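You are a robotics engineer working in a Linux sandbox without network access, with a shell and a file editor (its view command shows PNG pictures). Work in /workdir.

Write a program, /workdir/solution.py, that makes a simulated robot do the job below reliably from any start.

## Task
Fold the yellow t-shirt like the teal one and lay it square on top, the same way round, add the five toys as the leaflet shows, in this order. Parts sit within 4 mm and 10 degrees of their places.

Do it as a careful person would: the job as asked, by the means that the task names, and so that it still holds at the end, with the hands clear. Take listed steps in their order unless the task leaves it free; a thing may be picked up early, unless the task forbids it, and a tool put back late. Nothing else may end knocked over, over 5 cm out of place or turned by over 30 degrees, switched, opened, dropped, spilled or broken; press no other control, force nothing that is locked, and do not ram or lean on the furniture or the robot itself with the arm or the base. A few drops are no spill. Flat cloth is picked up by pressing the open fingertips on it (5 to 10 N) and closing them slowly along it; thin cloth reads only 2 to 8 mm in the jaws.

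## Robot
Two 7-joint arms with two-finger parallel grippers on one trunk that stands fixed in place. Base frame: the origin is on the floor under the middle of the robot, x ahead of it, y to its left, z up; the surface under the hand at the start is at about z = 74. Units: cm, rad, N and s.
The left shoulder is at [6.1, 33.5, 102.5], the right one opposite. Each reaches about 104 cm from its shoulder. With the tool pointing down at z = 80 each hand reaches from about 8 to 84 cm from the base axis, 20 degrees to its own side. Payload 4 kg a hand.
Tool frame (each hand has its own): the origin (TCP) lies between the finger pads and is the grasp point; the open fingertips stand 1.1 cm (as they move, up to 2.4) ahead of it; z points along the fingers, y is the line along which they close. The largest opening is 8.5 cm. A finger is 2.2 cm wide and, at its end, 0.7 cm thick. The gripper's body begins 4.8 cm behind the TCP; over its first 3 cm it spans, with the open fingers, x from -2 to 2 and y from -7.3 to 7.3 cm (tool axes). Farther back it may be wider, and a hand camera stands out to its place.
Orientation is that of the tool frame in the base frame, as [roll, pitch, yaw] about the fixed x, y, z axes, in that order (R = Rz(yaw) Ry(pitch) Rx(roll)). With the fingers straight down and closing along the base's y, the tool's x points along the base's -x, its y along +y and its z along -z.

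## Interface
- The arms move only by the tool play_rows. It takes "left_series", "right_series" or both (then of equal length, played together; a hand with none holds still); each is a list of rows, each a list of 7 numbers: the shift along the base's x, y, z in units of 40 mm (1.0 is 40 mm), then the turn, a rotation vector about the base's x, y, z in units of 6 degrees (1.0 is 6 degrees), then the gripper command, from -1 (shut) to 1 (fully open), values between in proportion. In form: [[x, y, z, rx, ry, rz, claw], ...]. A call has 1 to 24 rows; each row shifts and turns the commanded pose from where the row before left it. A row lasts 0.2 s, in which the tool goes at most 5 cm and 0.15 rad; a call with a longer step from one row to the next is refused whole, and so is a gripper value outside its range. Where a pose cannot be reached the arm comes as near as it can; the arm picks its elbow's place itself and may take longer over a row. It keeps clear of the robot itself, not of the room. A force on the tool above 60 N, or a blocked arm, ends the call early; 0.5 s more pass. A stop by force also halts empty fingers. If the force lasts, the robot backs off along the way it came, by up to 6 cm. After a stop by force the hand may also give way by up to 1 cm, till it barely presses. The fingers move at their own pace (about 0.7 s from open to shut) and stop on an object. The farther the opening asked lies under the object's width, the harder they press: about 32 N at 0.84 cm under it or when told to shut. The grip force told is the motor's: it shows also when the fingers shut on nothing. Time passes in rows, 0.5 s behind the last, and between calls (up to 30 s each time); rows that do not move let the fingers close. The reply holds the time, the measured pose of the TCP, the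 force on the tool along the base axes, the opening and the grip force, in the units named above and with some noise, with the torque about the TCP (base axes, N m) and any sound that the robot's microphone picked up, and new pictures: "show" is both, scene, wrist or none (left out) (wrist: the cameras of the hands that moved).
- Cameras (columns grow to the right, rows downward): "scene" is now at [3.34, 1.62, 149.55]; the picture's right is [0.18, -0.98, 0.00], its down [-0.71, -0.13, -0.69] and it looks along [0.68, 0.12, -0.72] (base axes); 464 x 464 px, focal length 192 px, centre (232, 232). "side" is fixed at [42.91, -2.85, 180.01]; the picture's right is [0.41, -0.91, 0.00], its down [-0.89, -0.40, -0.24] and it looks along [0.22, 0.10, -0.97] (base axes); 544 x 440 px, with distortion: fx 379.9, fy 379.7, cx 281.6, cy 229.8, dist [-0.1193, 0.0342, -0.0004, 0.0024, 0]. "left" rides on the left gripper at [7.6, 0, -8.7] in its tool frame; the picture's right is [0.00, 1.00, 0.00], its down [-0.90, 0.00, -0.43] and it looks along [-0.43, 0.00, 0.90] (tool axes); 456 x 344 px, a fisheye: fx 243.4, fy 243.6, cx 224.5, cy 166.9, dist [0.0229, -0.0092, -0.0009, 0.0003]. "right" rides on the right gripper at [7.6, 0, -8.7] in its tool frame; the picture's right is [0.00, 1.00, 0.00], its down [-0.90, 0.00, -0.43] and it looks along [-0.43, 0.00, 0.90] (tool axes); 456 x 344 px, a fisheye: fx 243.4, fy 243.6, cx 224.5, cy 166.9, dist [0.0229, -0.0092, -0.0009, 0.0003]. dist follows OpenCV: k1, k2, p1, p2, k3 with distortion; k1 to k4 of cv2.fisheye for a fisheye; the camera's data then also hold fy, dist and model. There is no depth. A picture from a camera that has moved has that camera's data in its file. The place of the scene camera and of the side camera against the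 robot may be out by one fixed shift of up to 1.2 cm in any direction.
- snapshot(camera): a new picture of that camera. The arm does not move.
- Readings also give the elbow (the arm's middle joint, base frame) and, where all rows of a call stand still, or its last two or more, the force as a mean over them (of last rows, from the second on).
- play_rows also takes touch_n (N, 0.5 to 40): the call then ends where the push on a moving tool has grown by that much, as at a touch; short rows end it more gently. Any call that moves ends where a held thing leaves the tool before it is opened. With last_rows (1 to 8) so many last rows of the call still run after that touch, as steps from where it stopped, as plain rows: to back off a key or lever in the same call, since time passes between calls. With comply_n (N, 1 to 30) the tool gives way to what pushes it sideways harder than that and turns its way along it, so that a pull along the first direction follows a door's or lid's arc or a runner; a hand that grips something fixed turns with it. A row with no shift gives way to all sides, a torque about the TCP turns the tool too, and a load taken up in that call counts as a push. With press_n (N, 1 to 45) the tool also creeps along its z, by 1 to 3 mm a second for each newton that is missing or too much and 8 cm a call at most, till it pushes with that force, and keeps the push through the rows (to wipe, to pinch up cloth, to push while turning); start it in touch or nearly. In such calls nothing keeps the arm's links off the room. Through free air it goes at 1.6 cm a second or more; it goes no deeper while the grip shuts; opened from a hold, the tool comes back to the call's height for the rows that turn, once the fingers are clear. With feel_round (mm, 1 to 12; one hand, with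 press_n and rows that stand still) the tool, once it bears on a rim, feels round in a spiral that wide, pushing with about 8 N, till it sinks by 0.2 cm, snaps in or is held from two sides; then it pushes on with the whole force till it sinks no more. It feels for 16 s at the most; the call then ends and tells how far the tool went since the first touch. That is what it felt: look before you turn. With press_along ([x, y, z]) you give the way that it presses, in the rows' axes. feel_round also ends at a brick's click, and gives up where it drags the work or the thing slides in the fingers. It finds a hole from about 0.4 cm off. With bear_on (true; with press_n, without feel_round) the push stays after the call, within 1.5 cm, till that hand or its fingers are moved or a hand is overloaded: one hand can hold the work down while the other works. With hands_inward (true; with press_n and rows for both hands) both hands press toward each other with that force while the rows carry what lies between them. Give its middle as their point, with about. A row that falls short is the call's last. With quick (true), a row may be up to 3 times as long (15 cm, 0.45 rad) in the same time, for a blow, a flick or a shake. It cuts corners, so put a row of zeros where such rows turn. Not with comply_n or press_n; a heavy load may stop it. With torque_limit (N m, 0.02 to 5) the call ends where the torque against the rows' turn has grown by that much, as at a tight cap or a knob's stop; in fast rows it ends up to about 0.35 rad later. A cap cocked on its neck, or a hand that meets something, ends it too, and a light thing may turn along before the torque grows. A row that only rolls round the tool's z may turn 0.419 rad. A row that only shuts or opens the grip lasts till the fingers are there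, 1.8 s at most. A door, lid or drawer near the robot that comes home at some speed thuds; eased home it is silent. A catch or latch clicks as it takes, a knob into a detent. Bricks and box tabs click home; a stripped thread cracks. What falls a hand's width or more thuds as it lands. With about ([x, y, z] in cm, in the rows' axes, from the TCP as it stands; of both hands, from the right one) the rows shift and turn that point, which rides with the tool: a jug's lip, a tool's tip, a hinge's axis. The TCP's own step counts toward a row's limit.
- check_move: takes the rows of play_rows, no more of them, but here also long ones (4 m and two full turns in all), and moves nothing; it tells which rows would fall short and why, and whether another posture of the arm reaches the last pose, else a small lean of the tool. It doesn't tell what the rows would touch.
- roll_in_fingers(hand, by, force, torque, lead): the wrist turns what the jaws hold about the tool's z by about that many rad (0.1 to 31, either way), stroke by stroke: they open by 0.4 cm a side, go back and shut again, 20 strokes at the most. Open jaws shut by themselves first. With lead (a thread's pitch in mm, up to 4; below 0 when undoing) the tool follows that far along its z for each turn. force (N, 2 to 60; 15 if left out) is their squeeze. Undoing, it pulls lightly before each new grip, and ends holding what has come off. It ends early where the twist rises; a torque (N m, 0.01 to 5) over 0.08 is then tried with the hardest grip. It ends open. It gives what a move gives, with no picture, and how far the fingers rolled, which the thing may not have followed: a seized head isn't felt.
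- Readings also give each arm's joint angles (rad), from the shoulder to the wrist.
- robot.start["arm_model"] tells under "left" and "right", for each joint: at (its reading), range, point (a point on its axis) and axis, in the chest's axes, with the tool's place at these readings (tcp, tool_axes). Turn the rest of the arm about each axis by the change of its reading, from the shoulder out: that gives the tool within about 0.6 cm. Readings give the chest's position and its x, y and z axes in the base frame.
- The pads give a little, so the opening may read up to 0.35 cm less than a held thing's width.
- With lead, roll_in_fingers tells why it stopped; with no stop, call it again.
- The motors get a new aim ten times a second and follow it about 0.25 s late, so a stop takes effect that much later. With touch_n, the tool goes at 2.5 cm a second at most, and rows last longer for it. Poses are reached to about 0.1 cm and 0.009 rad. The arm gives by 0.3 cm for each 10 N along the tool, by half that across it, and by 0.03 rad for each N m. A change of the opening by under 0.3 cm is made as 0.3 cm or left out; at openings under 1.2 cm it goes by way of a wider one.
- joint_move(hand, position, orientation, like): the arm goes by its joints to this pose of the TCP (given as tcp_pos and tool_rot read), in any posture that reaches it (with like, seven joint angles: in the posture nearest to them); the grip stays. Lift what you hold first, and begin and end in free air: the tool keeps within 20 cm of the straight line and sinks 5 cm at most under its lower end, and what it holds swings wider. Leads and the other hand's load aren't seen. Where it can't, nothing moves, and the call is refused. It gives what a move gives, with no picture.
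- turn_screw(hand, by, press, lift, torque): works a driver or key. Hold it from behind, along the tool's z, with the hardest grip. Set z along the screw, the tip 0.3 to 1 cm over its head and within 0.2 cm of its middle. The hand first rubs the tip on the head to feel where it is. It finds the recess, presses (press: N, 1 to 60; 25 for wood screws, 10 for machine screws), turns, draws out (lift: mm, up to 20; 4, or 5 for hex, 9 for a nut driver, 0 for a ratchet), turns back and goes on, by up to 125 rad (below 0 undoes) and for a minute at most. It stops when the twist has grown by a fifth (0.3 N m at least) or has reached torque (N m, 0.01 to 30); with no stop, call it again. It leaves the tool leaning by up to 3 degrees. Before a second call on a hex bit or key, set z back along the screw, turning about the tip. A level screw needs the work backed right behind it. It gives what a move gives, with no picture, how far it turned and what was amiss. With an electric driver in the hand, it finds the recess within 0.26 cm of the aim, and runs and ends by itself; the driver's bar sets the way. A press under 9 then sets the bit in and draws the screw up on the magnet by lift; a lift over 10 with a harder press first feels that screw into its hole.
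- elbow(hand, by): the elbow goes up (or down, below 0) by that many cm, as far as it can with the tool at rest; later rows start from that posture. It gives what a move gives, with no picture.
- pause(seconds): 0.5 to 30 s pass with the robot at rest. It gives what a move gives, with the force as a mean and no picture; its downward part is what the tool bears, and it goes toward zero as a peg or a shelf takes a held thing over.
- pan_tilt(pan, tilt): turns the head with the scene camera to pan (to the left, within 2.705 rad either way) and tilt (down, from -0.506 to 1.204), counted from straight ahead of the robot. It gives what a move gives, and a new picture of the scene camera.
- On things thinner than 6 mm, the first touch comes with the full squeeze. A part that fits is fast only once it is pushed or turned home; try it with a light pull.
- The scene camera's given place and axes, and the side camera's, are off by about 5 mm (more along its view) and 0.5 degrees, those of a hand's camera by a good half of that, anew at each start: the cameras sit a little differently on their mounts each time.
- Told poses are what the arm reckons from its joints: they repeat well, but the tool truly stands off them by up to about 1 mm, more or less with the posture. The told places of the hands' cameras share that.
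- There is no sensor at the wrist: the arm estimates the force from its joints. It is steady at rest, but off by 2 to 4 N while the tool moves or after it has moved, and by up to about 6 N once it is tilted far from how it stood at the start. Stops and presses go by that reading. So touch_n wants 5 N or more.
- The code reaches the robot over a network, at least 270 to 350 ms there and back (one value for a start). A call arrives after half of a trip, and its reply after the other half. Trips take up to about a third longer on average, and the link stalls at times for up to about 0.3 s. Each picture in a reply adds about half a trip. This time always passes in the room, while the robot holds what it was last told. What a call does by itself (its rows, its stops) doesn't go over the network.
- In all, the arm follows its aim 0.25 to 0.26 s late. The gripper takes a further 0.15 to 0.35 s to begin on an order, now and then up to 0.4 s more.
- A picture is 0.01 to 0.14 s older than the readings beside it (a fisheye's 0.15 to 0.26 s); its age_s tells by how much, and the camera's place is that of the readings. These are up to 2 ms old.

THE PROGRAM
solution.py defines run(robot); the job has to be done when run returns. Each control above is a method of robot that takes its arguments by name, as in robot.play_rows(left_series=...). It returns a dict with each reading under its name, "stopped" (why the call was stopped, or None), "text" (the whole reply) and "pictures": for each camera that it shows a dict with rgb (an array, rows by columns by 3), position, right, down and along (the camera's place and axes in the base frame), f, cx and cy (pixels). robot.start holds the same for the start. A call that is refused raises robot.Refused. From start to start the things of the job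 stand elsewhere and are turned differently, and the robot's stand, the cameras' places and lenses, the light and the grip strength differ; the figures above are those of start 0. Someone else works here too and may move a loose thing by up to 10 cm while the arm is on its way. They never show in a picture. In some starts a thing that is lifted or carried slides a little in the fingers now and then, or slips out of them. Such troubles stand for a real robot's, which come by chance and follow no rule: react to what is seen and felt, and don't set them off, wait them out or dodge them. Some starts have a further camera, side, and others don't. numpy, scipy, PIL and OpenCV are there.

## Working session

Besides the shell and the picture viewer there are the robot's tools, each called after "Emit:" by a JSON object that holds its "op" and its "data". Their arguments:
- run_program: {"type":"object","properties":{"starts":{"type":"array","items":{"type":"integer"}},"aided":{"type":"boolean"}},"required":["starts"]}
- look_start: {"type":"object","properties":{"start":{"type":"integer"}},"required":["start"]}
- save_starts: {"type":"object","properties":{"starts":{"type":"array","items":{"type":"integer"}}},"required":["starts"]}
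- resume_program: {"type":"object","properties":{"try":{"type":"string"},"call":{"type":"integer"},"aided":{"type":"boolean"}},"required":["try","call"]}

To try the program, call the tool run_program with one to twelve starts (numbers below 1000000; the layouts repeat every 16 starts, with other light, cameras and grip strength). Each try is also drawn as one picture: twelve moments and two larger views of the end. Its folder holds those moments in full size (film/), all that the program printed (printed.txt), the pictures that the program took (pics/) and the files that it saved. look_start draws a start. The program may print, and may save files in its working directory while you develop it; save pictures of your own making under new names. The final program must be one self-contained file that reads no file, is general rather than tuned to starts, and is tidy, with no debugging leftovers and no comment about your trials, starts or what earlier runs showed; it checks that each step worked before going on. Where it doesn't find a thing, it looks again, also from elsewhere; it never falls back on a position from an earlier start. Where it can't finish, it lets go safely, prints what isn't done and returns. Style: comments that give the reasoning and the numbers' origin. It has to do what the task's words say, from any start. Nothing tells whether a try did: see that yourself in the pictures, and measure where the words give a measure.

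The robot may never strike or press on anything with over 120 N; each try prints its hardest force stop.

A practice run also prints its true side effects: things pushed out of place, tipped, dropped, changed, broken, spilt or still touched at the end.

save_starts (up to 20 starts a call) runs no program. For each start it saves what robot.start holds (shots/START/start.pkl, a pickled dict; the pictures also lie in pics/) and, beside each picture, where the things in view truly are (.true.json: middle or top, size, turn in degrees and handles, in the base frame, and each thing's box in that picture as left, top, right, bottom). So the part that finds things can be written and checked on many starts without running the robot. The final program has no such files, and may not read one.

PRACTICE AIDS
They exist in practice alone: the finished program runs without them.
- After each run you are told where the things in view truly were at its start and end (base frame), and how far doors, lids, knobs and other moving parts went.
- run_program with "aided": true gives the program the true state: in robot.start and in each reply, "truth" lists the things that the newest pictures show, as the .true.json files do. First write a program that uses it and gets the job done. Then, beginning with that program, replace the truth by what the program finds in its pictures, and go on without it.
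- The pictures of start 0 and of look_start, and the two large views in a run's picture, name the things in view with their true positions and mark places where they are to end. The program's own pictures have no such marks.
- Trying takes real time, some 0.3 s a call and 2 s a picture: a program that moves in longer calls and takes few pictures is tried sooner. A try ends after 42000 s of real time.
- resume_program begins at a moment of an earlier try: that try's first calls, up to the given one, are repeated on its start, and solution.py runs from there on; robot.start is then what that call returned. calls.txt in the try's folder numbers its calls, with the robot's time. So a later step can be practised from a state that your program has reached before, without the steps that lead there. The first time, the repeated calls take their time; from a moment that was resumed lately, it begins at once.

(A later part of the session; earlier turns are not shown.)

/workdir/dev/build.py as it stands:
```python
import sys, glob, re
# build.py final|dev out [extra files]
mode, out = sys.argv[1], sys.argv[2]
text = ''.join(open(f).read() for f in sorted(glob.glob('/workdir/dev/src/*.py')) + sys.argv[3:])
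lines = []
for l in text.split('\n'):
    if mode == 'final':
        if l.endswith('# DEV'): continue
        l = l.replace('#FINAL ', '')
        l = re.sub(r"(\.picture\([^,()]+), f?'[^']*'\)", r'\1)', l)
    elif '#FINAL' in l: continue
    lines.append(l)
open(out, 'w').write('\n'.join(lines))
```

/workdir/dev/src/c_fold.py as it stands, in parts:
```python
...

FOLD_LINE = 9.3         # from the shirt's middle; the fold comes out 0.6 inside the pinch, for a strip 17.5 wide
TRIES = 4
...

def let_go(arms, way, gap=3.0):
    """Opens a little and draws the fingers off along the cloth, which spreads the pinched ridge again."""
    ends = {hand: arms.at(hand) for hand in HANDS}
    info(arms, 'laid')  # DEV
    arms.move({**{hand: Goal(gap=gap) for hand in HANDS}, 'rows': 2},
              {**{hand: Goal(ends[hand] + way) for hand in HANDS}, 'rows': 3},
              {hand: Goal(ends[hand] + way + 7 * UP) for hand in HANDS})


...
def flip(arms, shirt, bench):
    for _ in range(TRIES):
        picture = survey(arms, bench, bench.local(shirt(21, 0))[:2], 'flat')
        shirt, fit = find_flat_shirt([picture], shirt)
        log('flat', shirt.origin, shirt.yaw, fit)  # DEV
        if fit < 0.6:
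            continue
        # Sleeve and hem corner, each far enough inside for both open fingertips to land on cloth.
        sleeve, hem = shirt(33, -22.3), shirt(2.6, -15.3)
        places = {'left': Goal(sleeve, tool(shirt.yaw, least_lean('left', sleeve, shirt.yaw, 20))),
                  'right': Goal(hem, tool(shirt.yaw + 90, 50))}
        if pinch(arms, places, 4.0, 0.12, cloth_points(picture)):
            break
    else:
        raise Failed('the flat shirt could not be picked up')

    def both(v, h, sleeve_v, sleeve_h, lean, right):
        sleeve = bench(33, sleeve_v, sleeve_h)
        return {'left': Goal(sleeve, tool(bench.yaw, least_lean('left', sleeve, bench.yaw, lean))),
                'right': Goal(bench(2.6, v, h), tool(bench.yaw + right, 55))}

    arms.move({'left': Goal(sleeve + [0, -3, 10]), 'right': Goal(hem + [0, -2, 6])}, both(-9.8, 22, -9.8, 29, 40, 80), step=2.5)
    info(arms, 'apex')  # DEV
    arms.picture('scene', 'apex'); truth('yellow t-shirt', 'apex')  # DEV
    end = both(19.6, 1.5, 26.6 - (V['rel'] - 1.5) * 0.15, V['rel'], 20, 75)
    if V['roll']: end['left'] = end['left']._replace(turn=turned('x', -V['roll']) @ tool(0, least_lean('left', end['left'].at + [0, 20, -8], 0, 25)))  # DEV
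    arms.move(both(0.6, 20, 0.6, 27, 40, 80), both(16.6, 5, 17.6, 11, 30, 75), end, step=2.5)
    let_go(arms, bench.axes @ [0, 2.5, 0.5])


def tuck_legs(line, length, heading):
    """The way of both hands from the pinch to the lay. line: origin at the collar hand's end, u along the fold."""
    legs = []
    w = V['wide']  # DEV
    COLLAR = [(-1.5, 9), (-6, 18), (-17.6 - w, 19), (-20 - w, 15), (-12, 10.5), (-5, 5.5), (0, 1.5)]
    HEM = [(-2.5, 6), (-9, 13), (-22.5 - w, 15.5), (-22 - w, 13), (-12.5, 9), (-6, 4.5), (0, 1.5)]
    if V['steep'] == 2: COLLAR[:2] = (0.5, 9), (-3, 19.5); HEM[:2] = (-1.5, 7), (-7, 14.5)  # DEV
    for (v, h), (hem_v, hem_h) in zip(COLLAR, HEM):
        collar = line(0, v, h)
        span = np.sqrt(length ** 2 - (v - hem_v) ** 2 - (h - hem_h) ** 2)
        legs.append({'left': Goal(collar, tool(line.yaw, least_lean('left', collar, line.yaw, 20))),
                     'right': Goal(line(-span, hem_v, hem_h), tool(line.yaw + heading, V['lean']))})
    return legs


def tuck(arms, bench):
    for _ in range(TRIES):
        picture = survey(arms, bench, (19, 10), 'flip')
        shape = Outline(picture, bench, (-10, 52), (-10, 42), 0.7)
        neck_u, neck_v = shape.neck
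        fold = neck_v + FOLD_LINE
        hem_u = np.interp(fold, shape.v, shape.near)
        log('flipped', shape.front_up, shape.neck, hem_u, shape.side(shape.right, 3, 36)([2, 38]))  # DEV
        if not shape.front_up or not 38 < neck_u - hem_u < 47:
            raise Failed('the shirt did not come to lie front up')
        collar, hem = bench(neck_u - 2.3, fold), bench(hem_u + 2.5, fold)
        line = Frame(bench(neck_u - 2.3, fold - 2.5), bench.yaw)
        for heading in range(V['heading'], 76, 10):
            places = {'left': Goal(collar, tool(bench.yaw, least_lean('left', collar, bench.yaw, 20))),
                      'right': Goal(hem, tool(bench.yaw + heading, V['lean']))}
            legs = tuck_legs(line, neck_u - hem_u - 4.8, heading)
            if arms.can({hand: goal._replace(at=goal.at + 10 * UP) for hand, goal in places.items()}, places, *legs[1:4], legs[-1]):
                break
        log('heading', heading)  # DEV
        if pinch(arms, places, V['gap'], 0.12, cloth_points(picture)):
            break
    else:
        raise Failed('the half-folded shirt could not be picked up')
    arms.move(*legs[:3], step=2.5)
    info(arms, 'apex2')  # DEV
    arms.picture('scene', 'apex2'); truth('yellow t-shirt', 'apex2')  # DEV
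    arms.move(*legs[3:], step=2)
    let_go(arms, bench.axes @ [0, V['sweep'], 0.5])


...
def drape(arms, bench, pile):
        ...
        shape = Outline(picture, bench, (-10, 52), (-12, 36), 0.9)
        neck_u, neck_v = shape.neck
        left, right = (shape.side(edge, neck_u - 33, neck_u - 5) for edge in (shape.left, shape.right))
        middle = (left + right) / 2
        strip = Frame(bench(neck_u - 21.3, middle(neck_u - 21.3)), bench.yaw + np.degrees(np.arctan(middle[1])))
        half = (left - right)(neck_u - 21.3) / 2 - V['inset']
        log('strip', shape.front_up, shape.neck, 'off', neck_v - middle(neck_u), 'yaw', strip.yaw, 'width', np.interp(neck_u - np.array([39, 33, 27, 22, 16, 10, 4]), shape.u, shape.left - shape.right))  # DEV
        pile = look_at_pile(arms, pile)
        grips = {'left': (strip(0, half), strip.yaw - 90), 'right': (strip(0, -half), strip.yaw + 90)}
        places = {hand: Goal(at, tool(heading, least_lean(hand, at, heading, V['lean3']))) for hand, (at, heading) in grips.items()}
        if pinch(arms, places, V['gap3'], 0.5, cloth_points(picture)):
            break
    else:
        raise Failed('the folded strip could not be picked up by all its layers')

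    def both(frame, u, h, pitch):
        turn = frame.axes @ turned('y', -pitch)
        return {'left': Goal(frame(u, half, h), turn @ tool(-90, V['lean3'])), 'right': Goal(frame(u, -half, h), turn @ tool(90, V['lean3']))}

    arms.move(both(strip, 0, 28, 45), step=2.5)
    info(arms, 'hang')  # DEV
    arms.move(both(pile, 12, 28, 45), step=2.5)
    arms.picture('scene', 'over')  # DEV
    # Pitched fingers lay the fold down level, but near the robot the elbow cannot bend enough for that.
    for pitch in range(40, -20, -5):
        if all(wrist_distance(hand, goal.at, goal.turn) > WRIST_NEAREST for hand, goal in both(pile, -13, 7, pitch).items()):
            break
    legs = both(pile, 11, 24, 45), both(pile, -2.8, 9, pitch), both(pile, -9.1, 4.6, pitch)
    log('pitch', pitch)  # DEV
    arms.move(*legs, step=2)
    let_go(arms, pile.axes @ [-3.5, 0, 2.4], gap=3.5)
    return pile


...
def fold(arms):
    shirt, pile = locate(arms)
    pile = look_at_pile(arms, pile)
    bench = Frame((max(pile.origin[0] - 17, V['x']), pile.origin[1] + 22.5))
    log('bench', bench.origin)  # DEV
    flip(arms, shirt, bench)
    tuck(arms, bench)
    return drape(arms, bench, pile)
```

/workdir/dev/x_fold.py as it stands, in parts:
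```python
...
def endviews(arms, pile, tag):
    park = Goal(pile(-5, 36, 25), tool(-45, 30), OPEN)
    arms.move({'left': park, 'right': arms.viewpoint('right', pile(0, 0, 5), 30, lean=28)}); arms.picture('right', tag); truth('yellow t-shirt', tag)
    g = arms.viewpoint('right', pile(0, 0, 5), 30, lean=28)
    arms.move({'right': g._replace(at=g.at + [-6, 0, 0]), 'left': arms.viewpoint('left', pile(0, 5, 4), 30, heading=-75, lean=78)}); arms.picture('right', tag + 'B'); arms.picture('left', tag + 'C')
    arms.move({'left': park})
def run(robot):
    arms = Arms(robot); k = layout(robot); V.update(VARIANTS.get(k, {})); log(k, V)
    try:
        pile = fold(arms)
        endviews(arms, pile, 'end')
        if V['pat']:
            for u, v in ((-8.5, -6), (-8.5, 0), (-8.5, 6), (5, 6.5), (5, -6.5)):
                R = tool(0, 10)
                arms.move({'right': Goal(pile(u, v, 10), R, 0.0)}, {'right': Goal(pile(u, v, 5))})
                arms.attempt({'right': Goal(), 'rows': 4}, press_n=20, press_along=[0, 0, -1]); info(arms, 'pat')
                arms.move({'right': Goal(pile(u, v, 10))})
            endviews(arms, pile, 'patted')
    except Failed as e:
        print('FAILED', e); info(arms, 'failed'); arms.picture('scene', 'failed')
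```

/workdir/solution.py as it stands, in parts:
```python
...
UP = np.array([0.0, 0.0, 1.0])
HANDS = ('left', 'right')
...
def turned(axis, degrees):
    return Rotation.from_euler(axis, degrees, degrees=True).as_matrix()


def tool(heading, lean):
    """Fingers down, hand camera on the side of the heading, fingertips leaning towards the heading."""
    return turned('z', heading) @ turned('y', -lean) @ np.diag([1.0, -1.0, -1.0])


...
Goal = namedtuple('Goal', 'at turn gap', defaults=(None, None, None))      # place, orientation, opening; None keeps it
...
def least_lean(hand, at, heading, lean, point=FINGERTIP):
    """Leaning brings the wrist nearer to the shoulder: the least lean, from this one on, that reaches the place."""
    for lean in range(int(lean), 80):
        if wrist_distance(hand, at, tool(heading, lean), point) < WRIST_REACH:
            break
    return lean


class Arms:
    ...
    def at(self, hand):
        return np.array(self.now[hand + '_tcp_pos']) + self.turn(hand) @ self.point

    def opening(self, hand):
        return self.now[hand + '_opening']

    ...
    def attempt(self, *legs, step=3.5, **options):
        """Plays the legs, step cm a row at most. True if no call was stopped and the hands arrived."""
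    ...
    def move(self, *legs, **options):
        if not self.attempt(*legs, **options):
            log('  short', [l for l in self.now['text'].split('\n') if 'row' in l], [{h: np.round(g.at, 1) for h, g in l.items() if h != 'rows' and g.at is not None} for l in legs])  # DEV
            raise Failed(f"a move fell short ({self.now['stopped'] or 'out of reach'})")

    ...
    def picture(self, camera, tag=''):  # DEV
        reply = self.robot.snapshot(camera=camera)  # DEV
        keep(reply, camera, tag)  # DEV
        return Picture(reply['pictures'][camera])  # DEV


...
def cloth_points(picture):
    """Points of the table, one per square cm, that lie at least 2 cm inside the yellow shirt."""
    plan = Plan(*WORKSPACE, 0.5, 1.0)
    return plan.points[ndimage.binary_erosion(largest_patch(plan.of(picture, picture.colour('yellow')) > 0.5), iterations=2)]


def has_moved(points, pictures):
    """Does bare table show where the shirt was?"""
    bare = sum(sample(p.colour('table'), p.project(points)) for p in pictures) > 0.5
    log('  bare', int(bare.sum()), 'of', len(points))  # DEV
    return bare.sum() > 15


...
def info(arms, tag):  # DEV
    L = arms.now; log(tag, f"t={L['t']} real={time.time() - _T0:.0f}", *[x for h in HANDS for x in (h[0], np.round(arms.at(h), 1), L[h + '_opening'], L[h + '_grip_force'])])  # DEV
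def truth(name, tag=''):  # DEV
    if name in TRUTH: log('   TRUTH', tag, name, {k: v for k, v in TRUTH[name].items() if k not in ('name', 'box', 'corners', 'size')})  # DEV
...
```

View /workdir/view/flip_left.png

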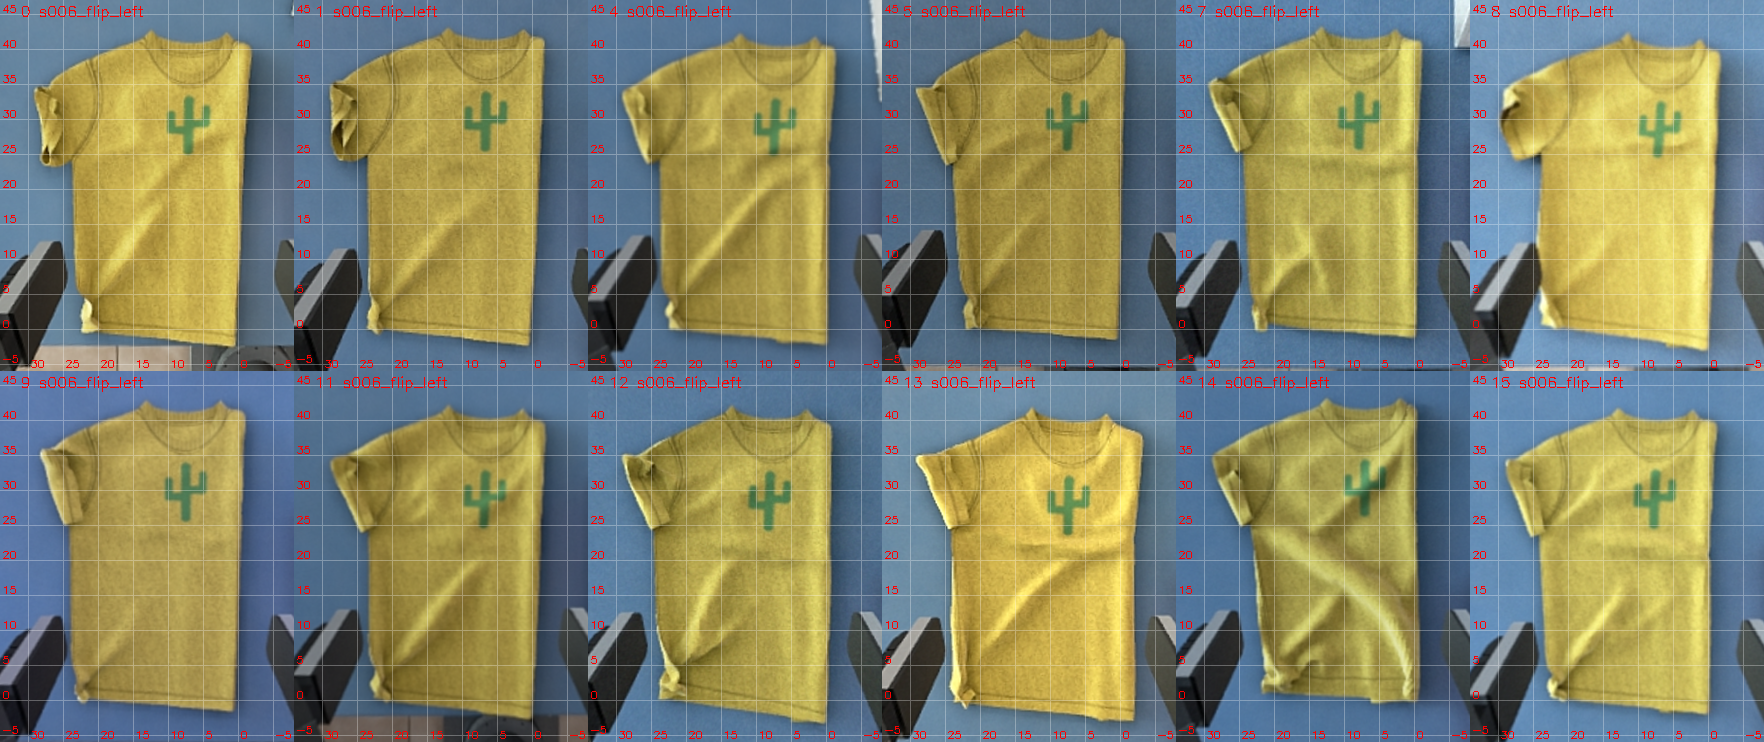

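View /workdir/view/endC_left.png

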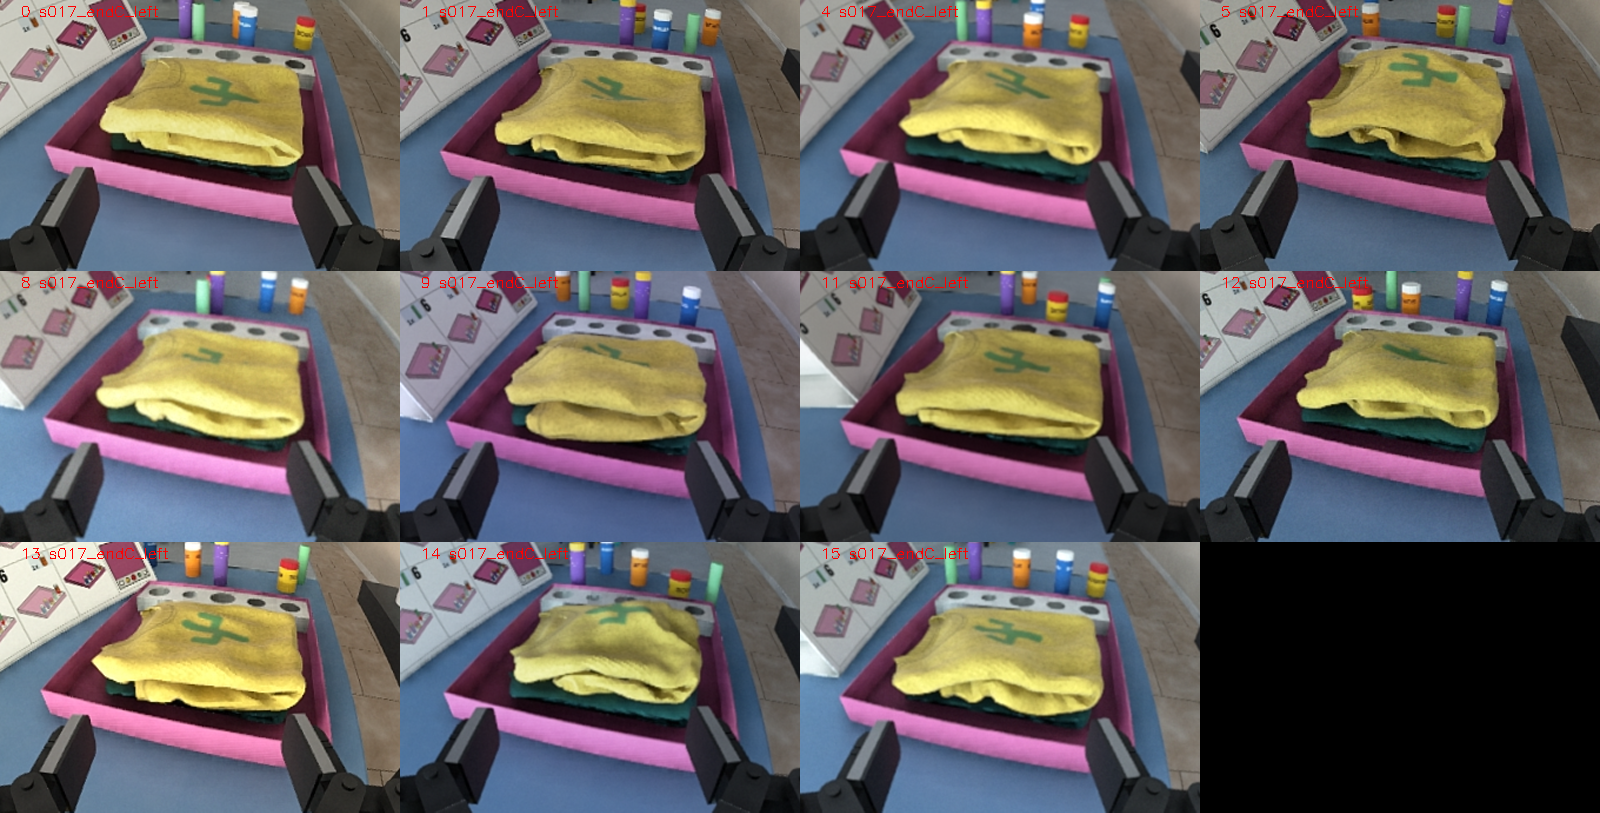

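```bash
cd /workdir && python - <<'E'
import re
p='dev/src/c_fold.py'; s=open(p).read()
a=s.index('FOLD_LINE = 9.3'); b=s.index('def let_go')
s=s[:a]+'''FOLD_LINE = 8.7         # from the shirt's middle; the fold comes out 0.7 inside the pinch
ONE_SHEET, TWO_SHEETS, FOUR_SHEETS = 0.12, 0.245, 0.55      # least readings of the jaws; one sheet reads 0.19
TRIES = 4
V = dict(heading=15, lean=48, gap=4.0, inset=(5.5, 4.5), lean3=42, gap3=5.5, press=10, x=46.5, fw=1.3, up=1.0, wide=1.0, mid=21.0, again=0, n=0, close=8, end=-9.1)  # DEV


def pinch(arms, places, gap, least, seen):
    """Pinches the cloth at a Goal per hand. False, with open hands above it, if it had moved or was not caught."""
    def above(h):
        return {hand: Goal(goal.at + h * UP, goal.turn, gap) for hand, goal in places.items()}

    def pressed(hands, gap, rows):
        # Rows that only change the grip wait for the fingers; a trace of a shift keeps them to their 0.2 s.
        arms.attempt({**{hand: Goal(arms.at(hand) - 0.06 * UP, None, gap) for hand in hands}, 'rows': rows},
                     {**{hand: Goal(arms.at(hand) - 0.04 * UP) for hand in hands}, 'rows': 2},
                     press_n=V['press'], press_along=[0, 0, -1])

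    # One hand after the other: where the right arm has to pass under the left one, the left must be there first.
    for hand in HANDS:
        arms.move({hand: above(10)[hand]})
    arms.move(above(4))
    if has_moved(seen, [arms.picture(hand, 'hover') for hand in HANDS]):
        arms.move(above(10))
        return False
    arms.move(above(0.5), step=2)
    pressed(HANDS, gap, 1)
    pressed(HANDS, 0, V['close'])
    V['n'] += 1; forced = V['n'] == V['again']  # DEV
    # A pinch that missed a sheet would pull the sheets apart. Opening on the table spreads its ridge again.
    for wider in (0.5, 1.0):
        info(arms, 'shut')  # DEV
        thin = [hand for hand in HANDS if arms.opening(hand) < least[hand]]
        if forced: thin, forced = ['right'], False  # DEV
        if thin:
            pressed(thin, gap + wider, 5)
            pressed(thin, 0, V['close'])
    caught = min(map(arms.opening, HANDS)) >= ONE_SHEET
    if not caught:
        pressed(HANDS, gap, 5)
    # The press has left the commanded pose under the true one, so this first lift comes out short.
    arms.attempt({hand: Goal(arms.at(hand) + 2.5 * UP) for hand in HANDS}, step=0.7)
    if not caught:
        arms.move(above(10), step=2)
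    return caught


'''+s[b:]
s=s.replace("pinch(arms, places, 4.0, 0.12, cloth_points(picture))","pinch(arms, places, 4.0, {'left': ONE_SHEET, 'right': TWO_SHEETS}, cloth_points(picture))")
s=s.replace("pinch(arms, places, V['gap'], 0.12, cloth_points(picture))","pinch(arms, places, V['gap'], dict.fromkeys(HANDS, TWO_SHEETS), cloth_points(picture))")
s=s.replace("pinch(arms, places, V['gap3'], 0.5, cloth_points(picture))","pinch(arms, places, V['gap3'], dict.fromkeys(HANDS, FOUR_SHEETS), cloth_points(picture))")
a=s.index("    arms.move({'left': Goal(sleeve + [0, -3, 10])"); b=s.index("def tuck_legs")
s=s[:a]+'''    w = V['fw']  # DEV
    arms.move({'left': Goal(sleeve + [0, -3, 10]), 'right': Goal(hem + [0, -2, 6])}, both(-9.8, 22 + w, -9.8, 29 + w, 40, 80), step=2.5)
    info(arms, 'apex')  # DEV
    end = both(19.6 + w, 1.5, 26.1 + w, 5, 20, 75)
    # The left hand rolls over with the sleeve; kept upright, it would leave the sleeve's end curled.
    end['left'] = end['left']._replace(turn=turned('x', -40) @ tool(0, least_lean('left', end['left'].at + [0, 20, -8], 0, 25)))
    arms.move(both(0.6, 20 + w, 0.6, 27 + w, 40, 80), both(16.6 + w, 5, 17.6 + w, 11, 30, 75), end, step=2.5)
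    let_go(arms, bench.axes @ [0, 2.5, 0.5])


'''+s[b:]
a=s.index("    w = V['wide']"); b=s.index("    for (v, h), (hem_v")
s=s[:a]+'''    w, z = V['wide'], V['up']  # DEV
    COLLAR = [(-1.5, 9), (-6, 18 + z), (-17.6 - w, 19 + z), (-20 - w, 15 + z), (-12, 10.5), (-5, 5.5), (0, 1.5)]
    HEM = [(-2.5, 6), (-9, 13 + z), (-22.5 - w, 15.5 + z), (-22 - w, 13 + z), (-12.5, 9), (-6, 4.5), (0, 1.5)]
'''+s[b:]
s=s.replace("bench.axes @ [0, V['sweep'], 0.5]","bench.axes @ [0, 3, 0.5]")
s=s.replace("    arms.picture('scene', 'apex2'); truth('yellow t-shirt', 'apex2')  # DEV\n","")
s=s.replace("21.3","V['mid']")
s=s.replace("half = (left - right)(neck_u - V['mid']) / 2 - V['inset']","half = (left - right)(neck_u - V['mid']) / 2\n        v_left, v_right = half - V['inset'][0], V['inset'][1] - half")
s=s.replace("strip(0, half)","strip(0, v_left)").replace("strip(0, -half)","strip(0, v_right)").replace("frame(u, half, h)","frame(u, v_left, h)").replace("frame(u, -half, h)","frame(u, v_right, h)")
s=s.replace("both(pile, -9.1, 4.6, pitch)","both(pile, V['end'], 4.6, pitch)")
s=s.replace("pile.origin[1] + 22.5","pile.origin[1] + 21.5")
open(p,'w').write(s)
E
cat > dev/x_var.py <<'E'
VARIANTS = {0: dict(), 1: dict(inset=(5.5, 5.5), again=1), 2: dict(inset=(6.5, 4.5), again=2), 3: dict(again=3), 5: dict(up=2, wide=2, inset=(6.5, 5.5)),
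            6: dict(fw=2.3, mid=20.3), 7: dict(up=0, wide=2, mid=20.3), 8: dict(fw=2.3, up=2, wide=1, close=12), 10: dict(close=12, inset=(5.5, 3.5)),
            11: dict(inset=(6.5, 5.5), gap=4.5), 12: dict(gap3=6.5, mid=20.3), 14: dict(fw=0.5, up=1, wide=2.5, press=13)}
E
sed -i "s/^        if V\['pat'\]:/        if V.get('pat'):/" dev/x_fold.py
sed -i "s/'endB'//; s/; arms.picture('right', tag + 'B')//" dev/x_fold.py
python dev/build.py dev solution.py dev/x_fold.py dev/x_var.py && python dev/mock.py | tail -22
```

```text
apex t=22.000000000000004 real=0 l [ 79.5   4.7 104.3] 0.6 0.1 r [49.1  4.7 97.3] 0.6 0.1
laid t=27.200000000000003 real=0 l [79.5 41.9 79. ] 0.6 0.1 r [49.1 35.4 75.5] 0.6 0.1
   TRUTH flip yellow t-shirt {'centre': [73.8, 36.0, 74.2], 'top_z': 74.8, 'own_corners': [[50.2, 20.0, 74.2], [51.1, 53.3, 74.2], [86.0, 60.9, 74.3], [84.5, 10.5, 74.3]], 'lies_open': 1.0, 'neck': [94.1, 35.4, 74.2]}
flipped True [36.53  5.8 ] -2.8 [-1.1  -2.54]
heading 15
  bare 0 of 758
shut t=47.0 real=0 l [80.7 29.  74.4] 0.6 0.1 r [46.2 29.  74.4] 0.6 0.1
shut t=47.0 real=0 l [80.7 29.  74.4] 0.6 0.1 r [46.2 29.  74.4] 0.6 0.1
apex2 t=52.2 real=0 l [80.7  7.9 94. ] 0.6 0.1 r [46.7  3.  90.5] 0.6 0.1
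laid t=56.6 real=0 l [80.7 26.5 75.5] 0.6 0.1 r [46.2 26.5 75.5] 0.6 0.1
   TRUTH tuck yellow t-shirt {'centre': [73.8, 36.0, 74.2], 'top_z': 74.8, 'own_corners': [[50.2, 20.0, 74.2], [51.1, 53.3, 74.2], [86.0, 60.9, 74.3], [84.5, 10.5, 74.3]], 'lies_open': 1.0, 'neck': [94.1, 35.4, 74.2]}
strip True [37.49  4.8 ] off 0.15 yaw 2.77 width [23.89 21.71 19.11 18.8  18.6  18.2  18.09]
pile [60.39 -7.   74.  ] 0.33 0.7
   TRUTH  folded teal t-shirt {'centre': [59.9, -7.3, 75.4], 'yaw': -90.0, 'tilt': 0, 'foot_top_z': [74.4, 76.5]}
  bare 0 of 560
shut t=77.80000000000001 real=1 l [62.8 22.1 74.4] 0.6 0.1 r [63.2 13.1 74.4] 0.6 0.1
shut t=77.80000000000001 real=1 l [62.8 22.1 74.4] 0.6 0.1 r [63.2 13.1 74.4] 0.6 0.1
hang t=82.4 real=1 l [ 62.8  22.1 102. ] 0.6 0.1 r [ 63.2  13.1 102. ] 0.6 0.1
pitch 35
laid t=89.80000000000001 real=1 l [51.3 -3.  78.6] 0.6 0.1 r [ 51.3 -12.1  78.6] 0.6 0.1
   TRUTH end yellow t-shirt {'centre': [73.8, 36.0, 74.2], 'top_z': 74.8, 'own_corners': [[50.2, 20.0, 74.2], [51.1, 53.3, 74.2], [86.0, 60.9, 74.3], [84.5, 10.5, 74.3]], 'lies_open': 1.0, 'neck': [94.1, 35.4, 74.2]}
```

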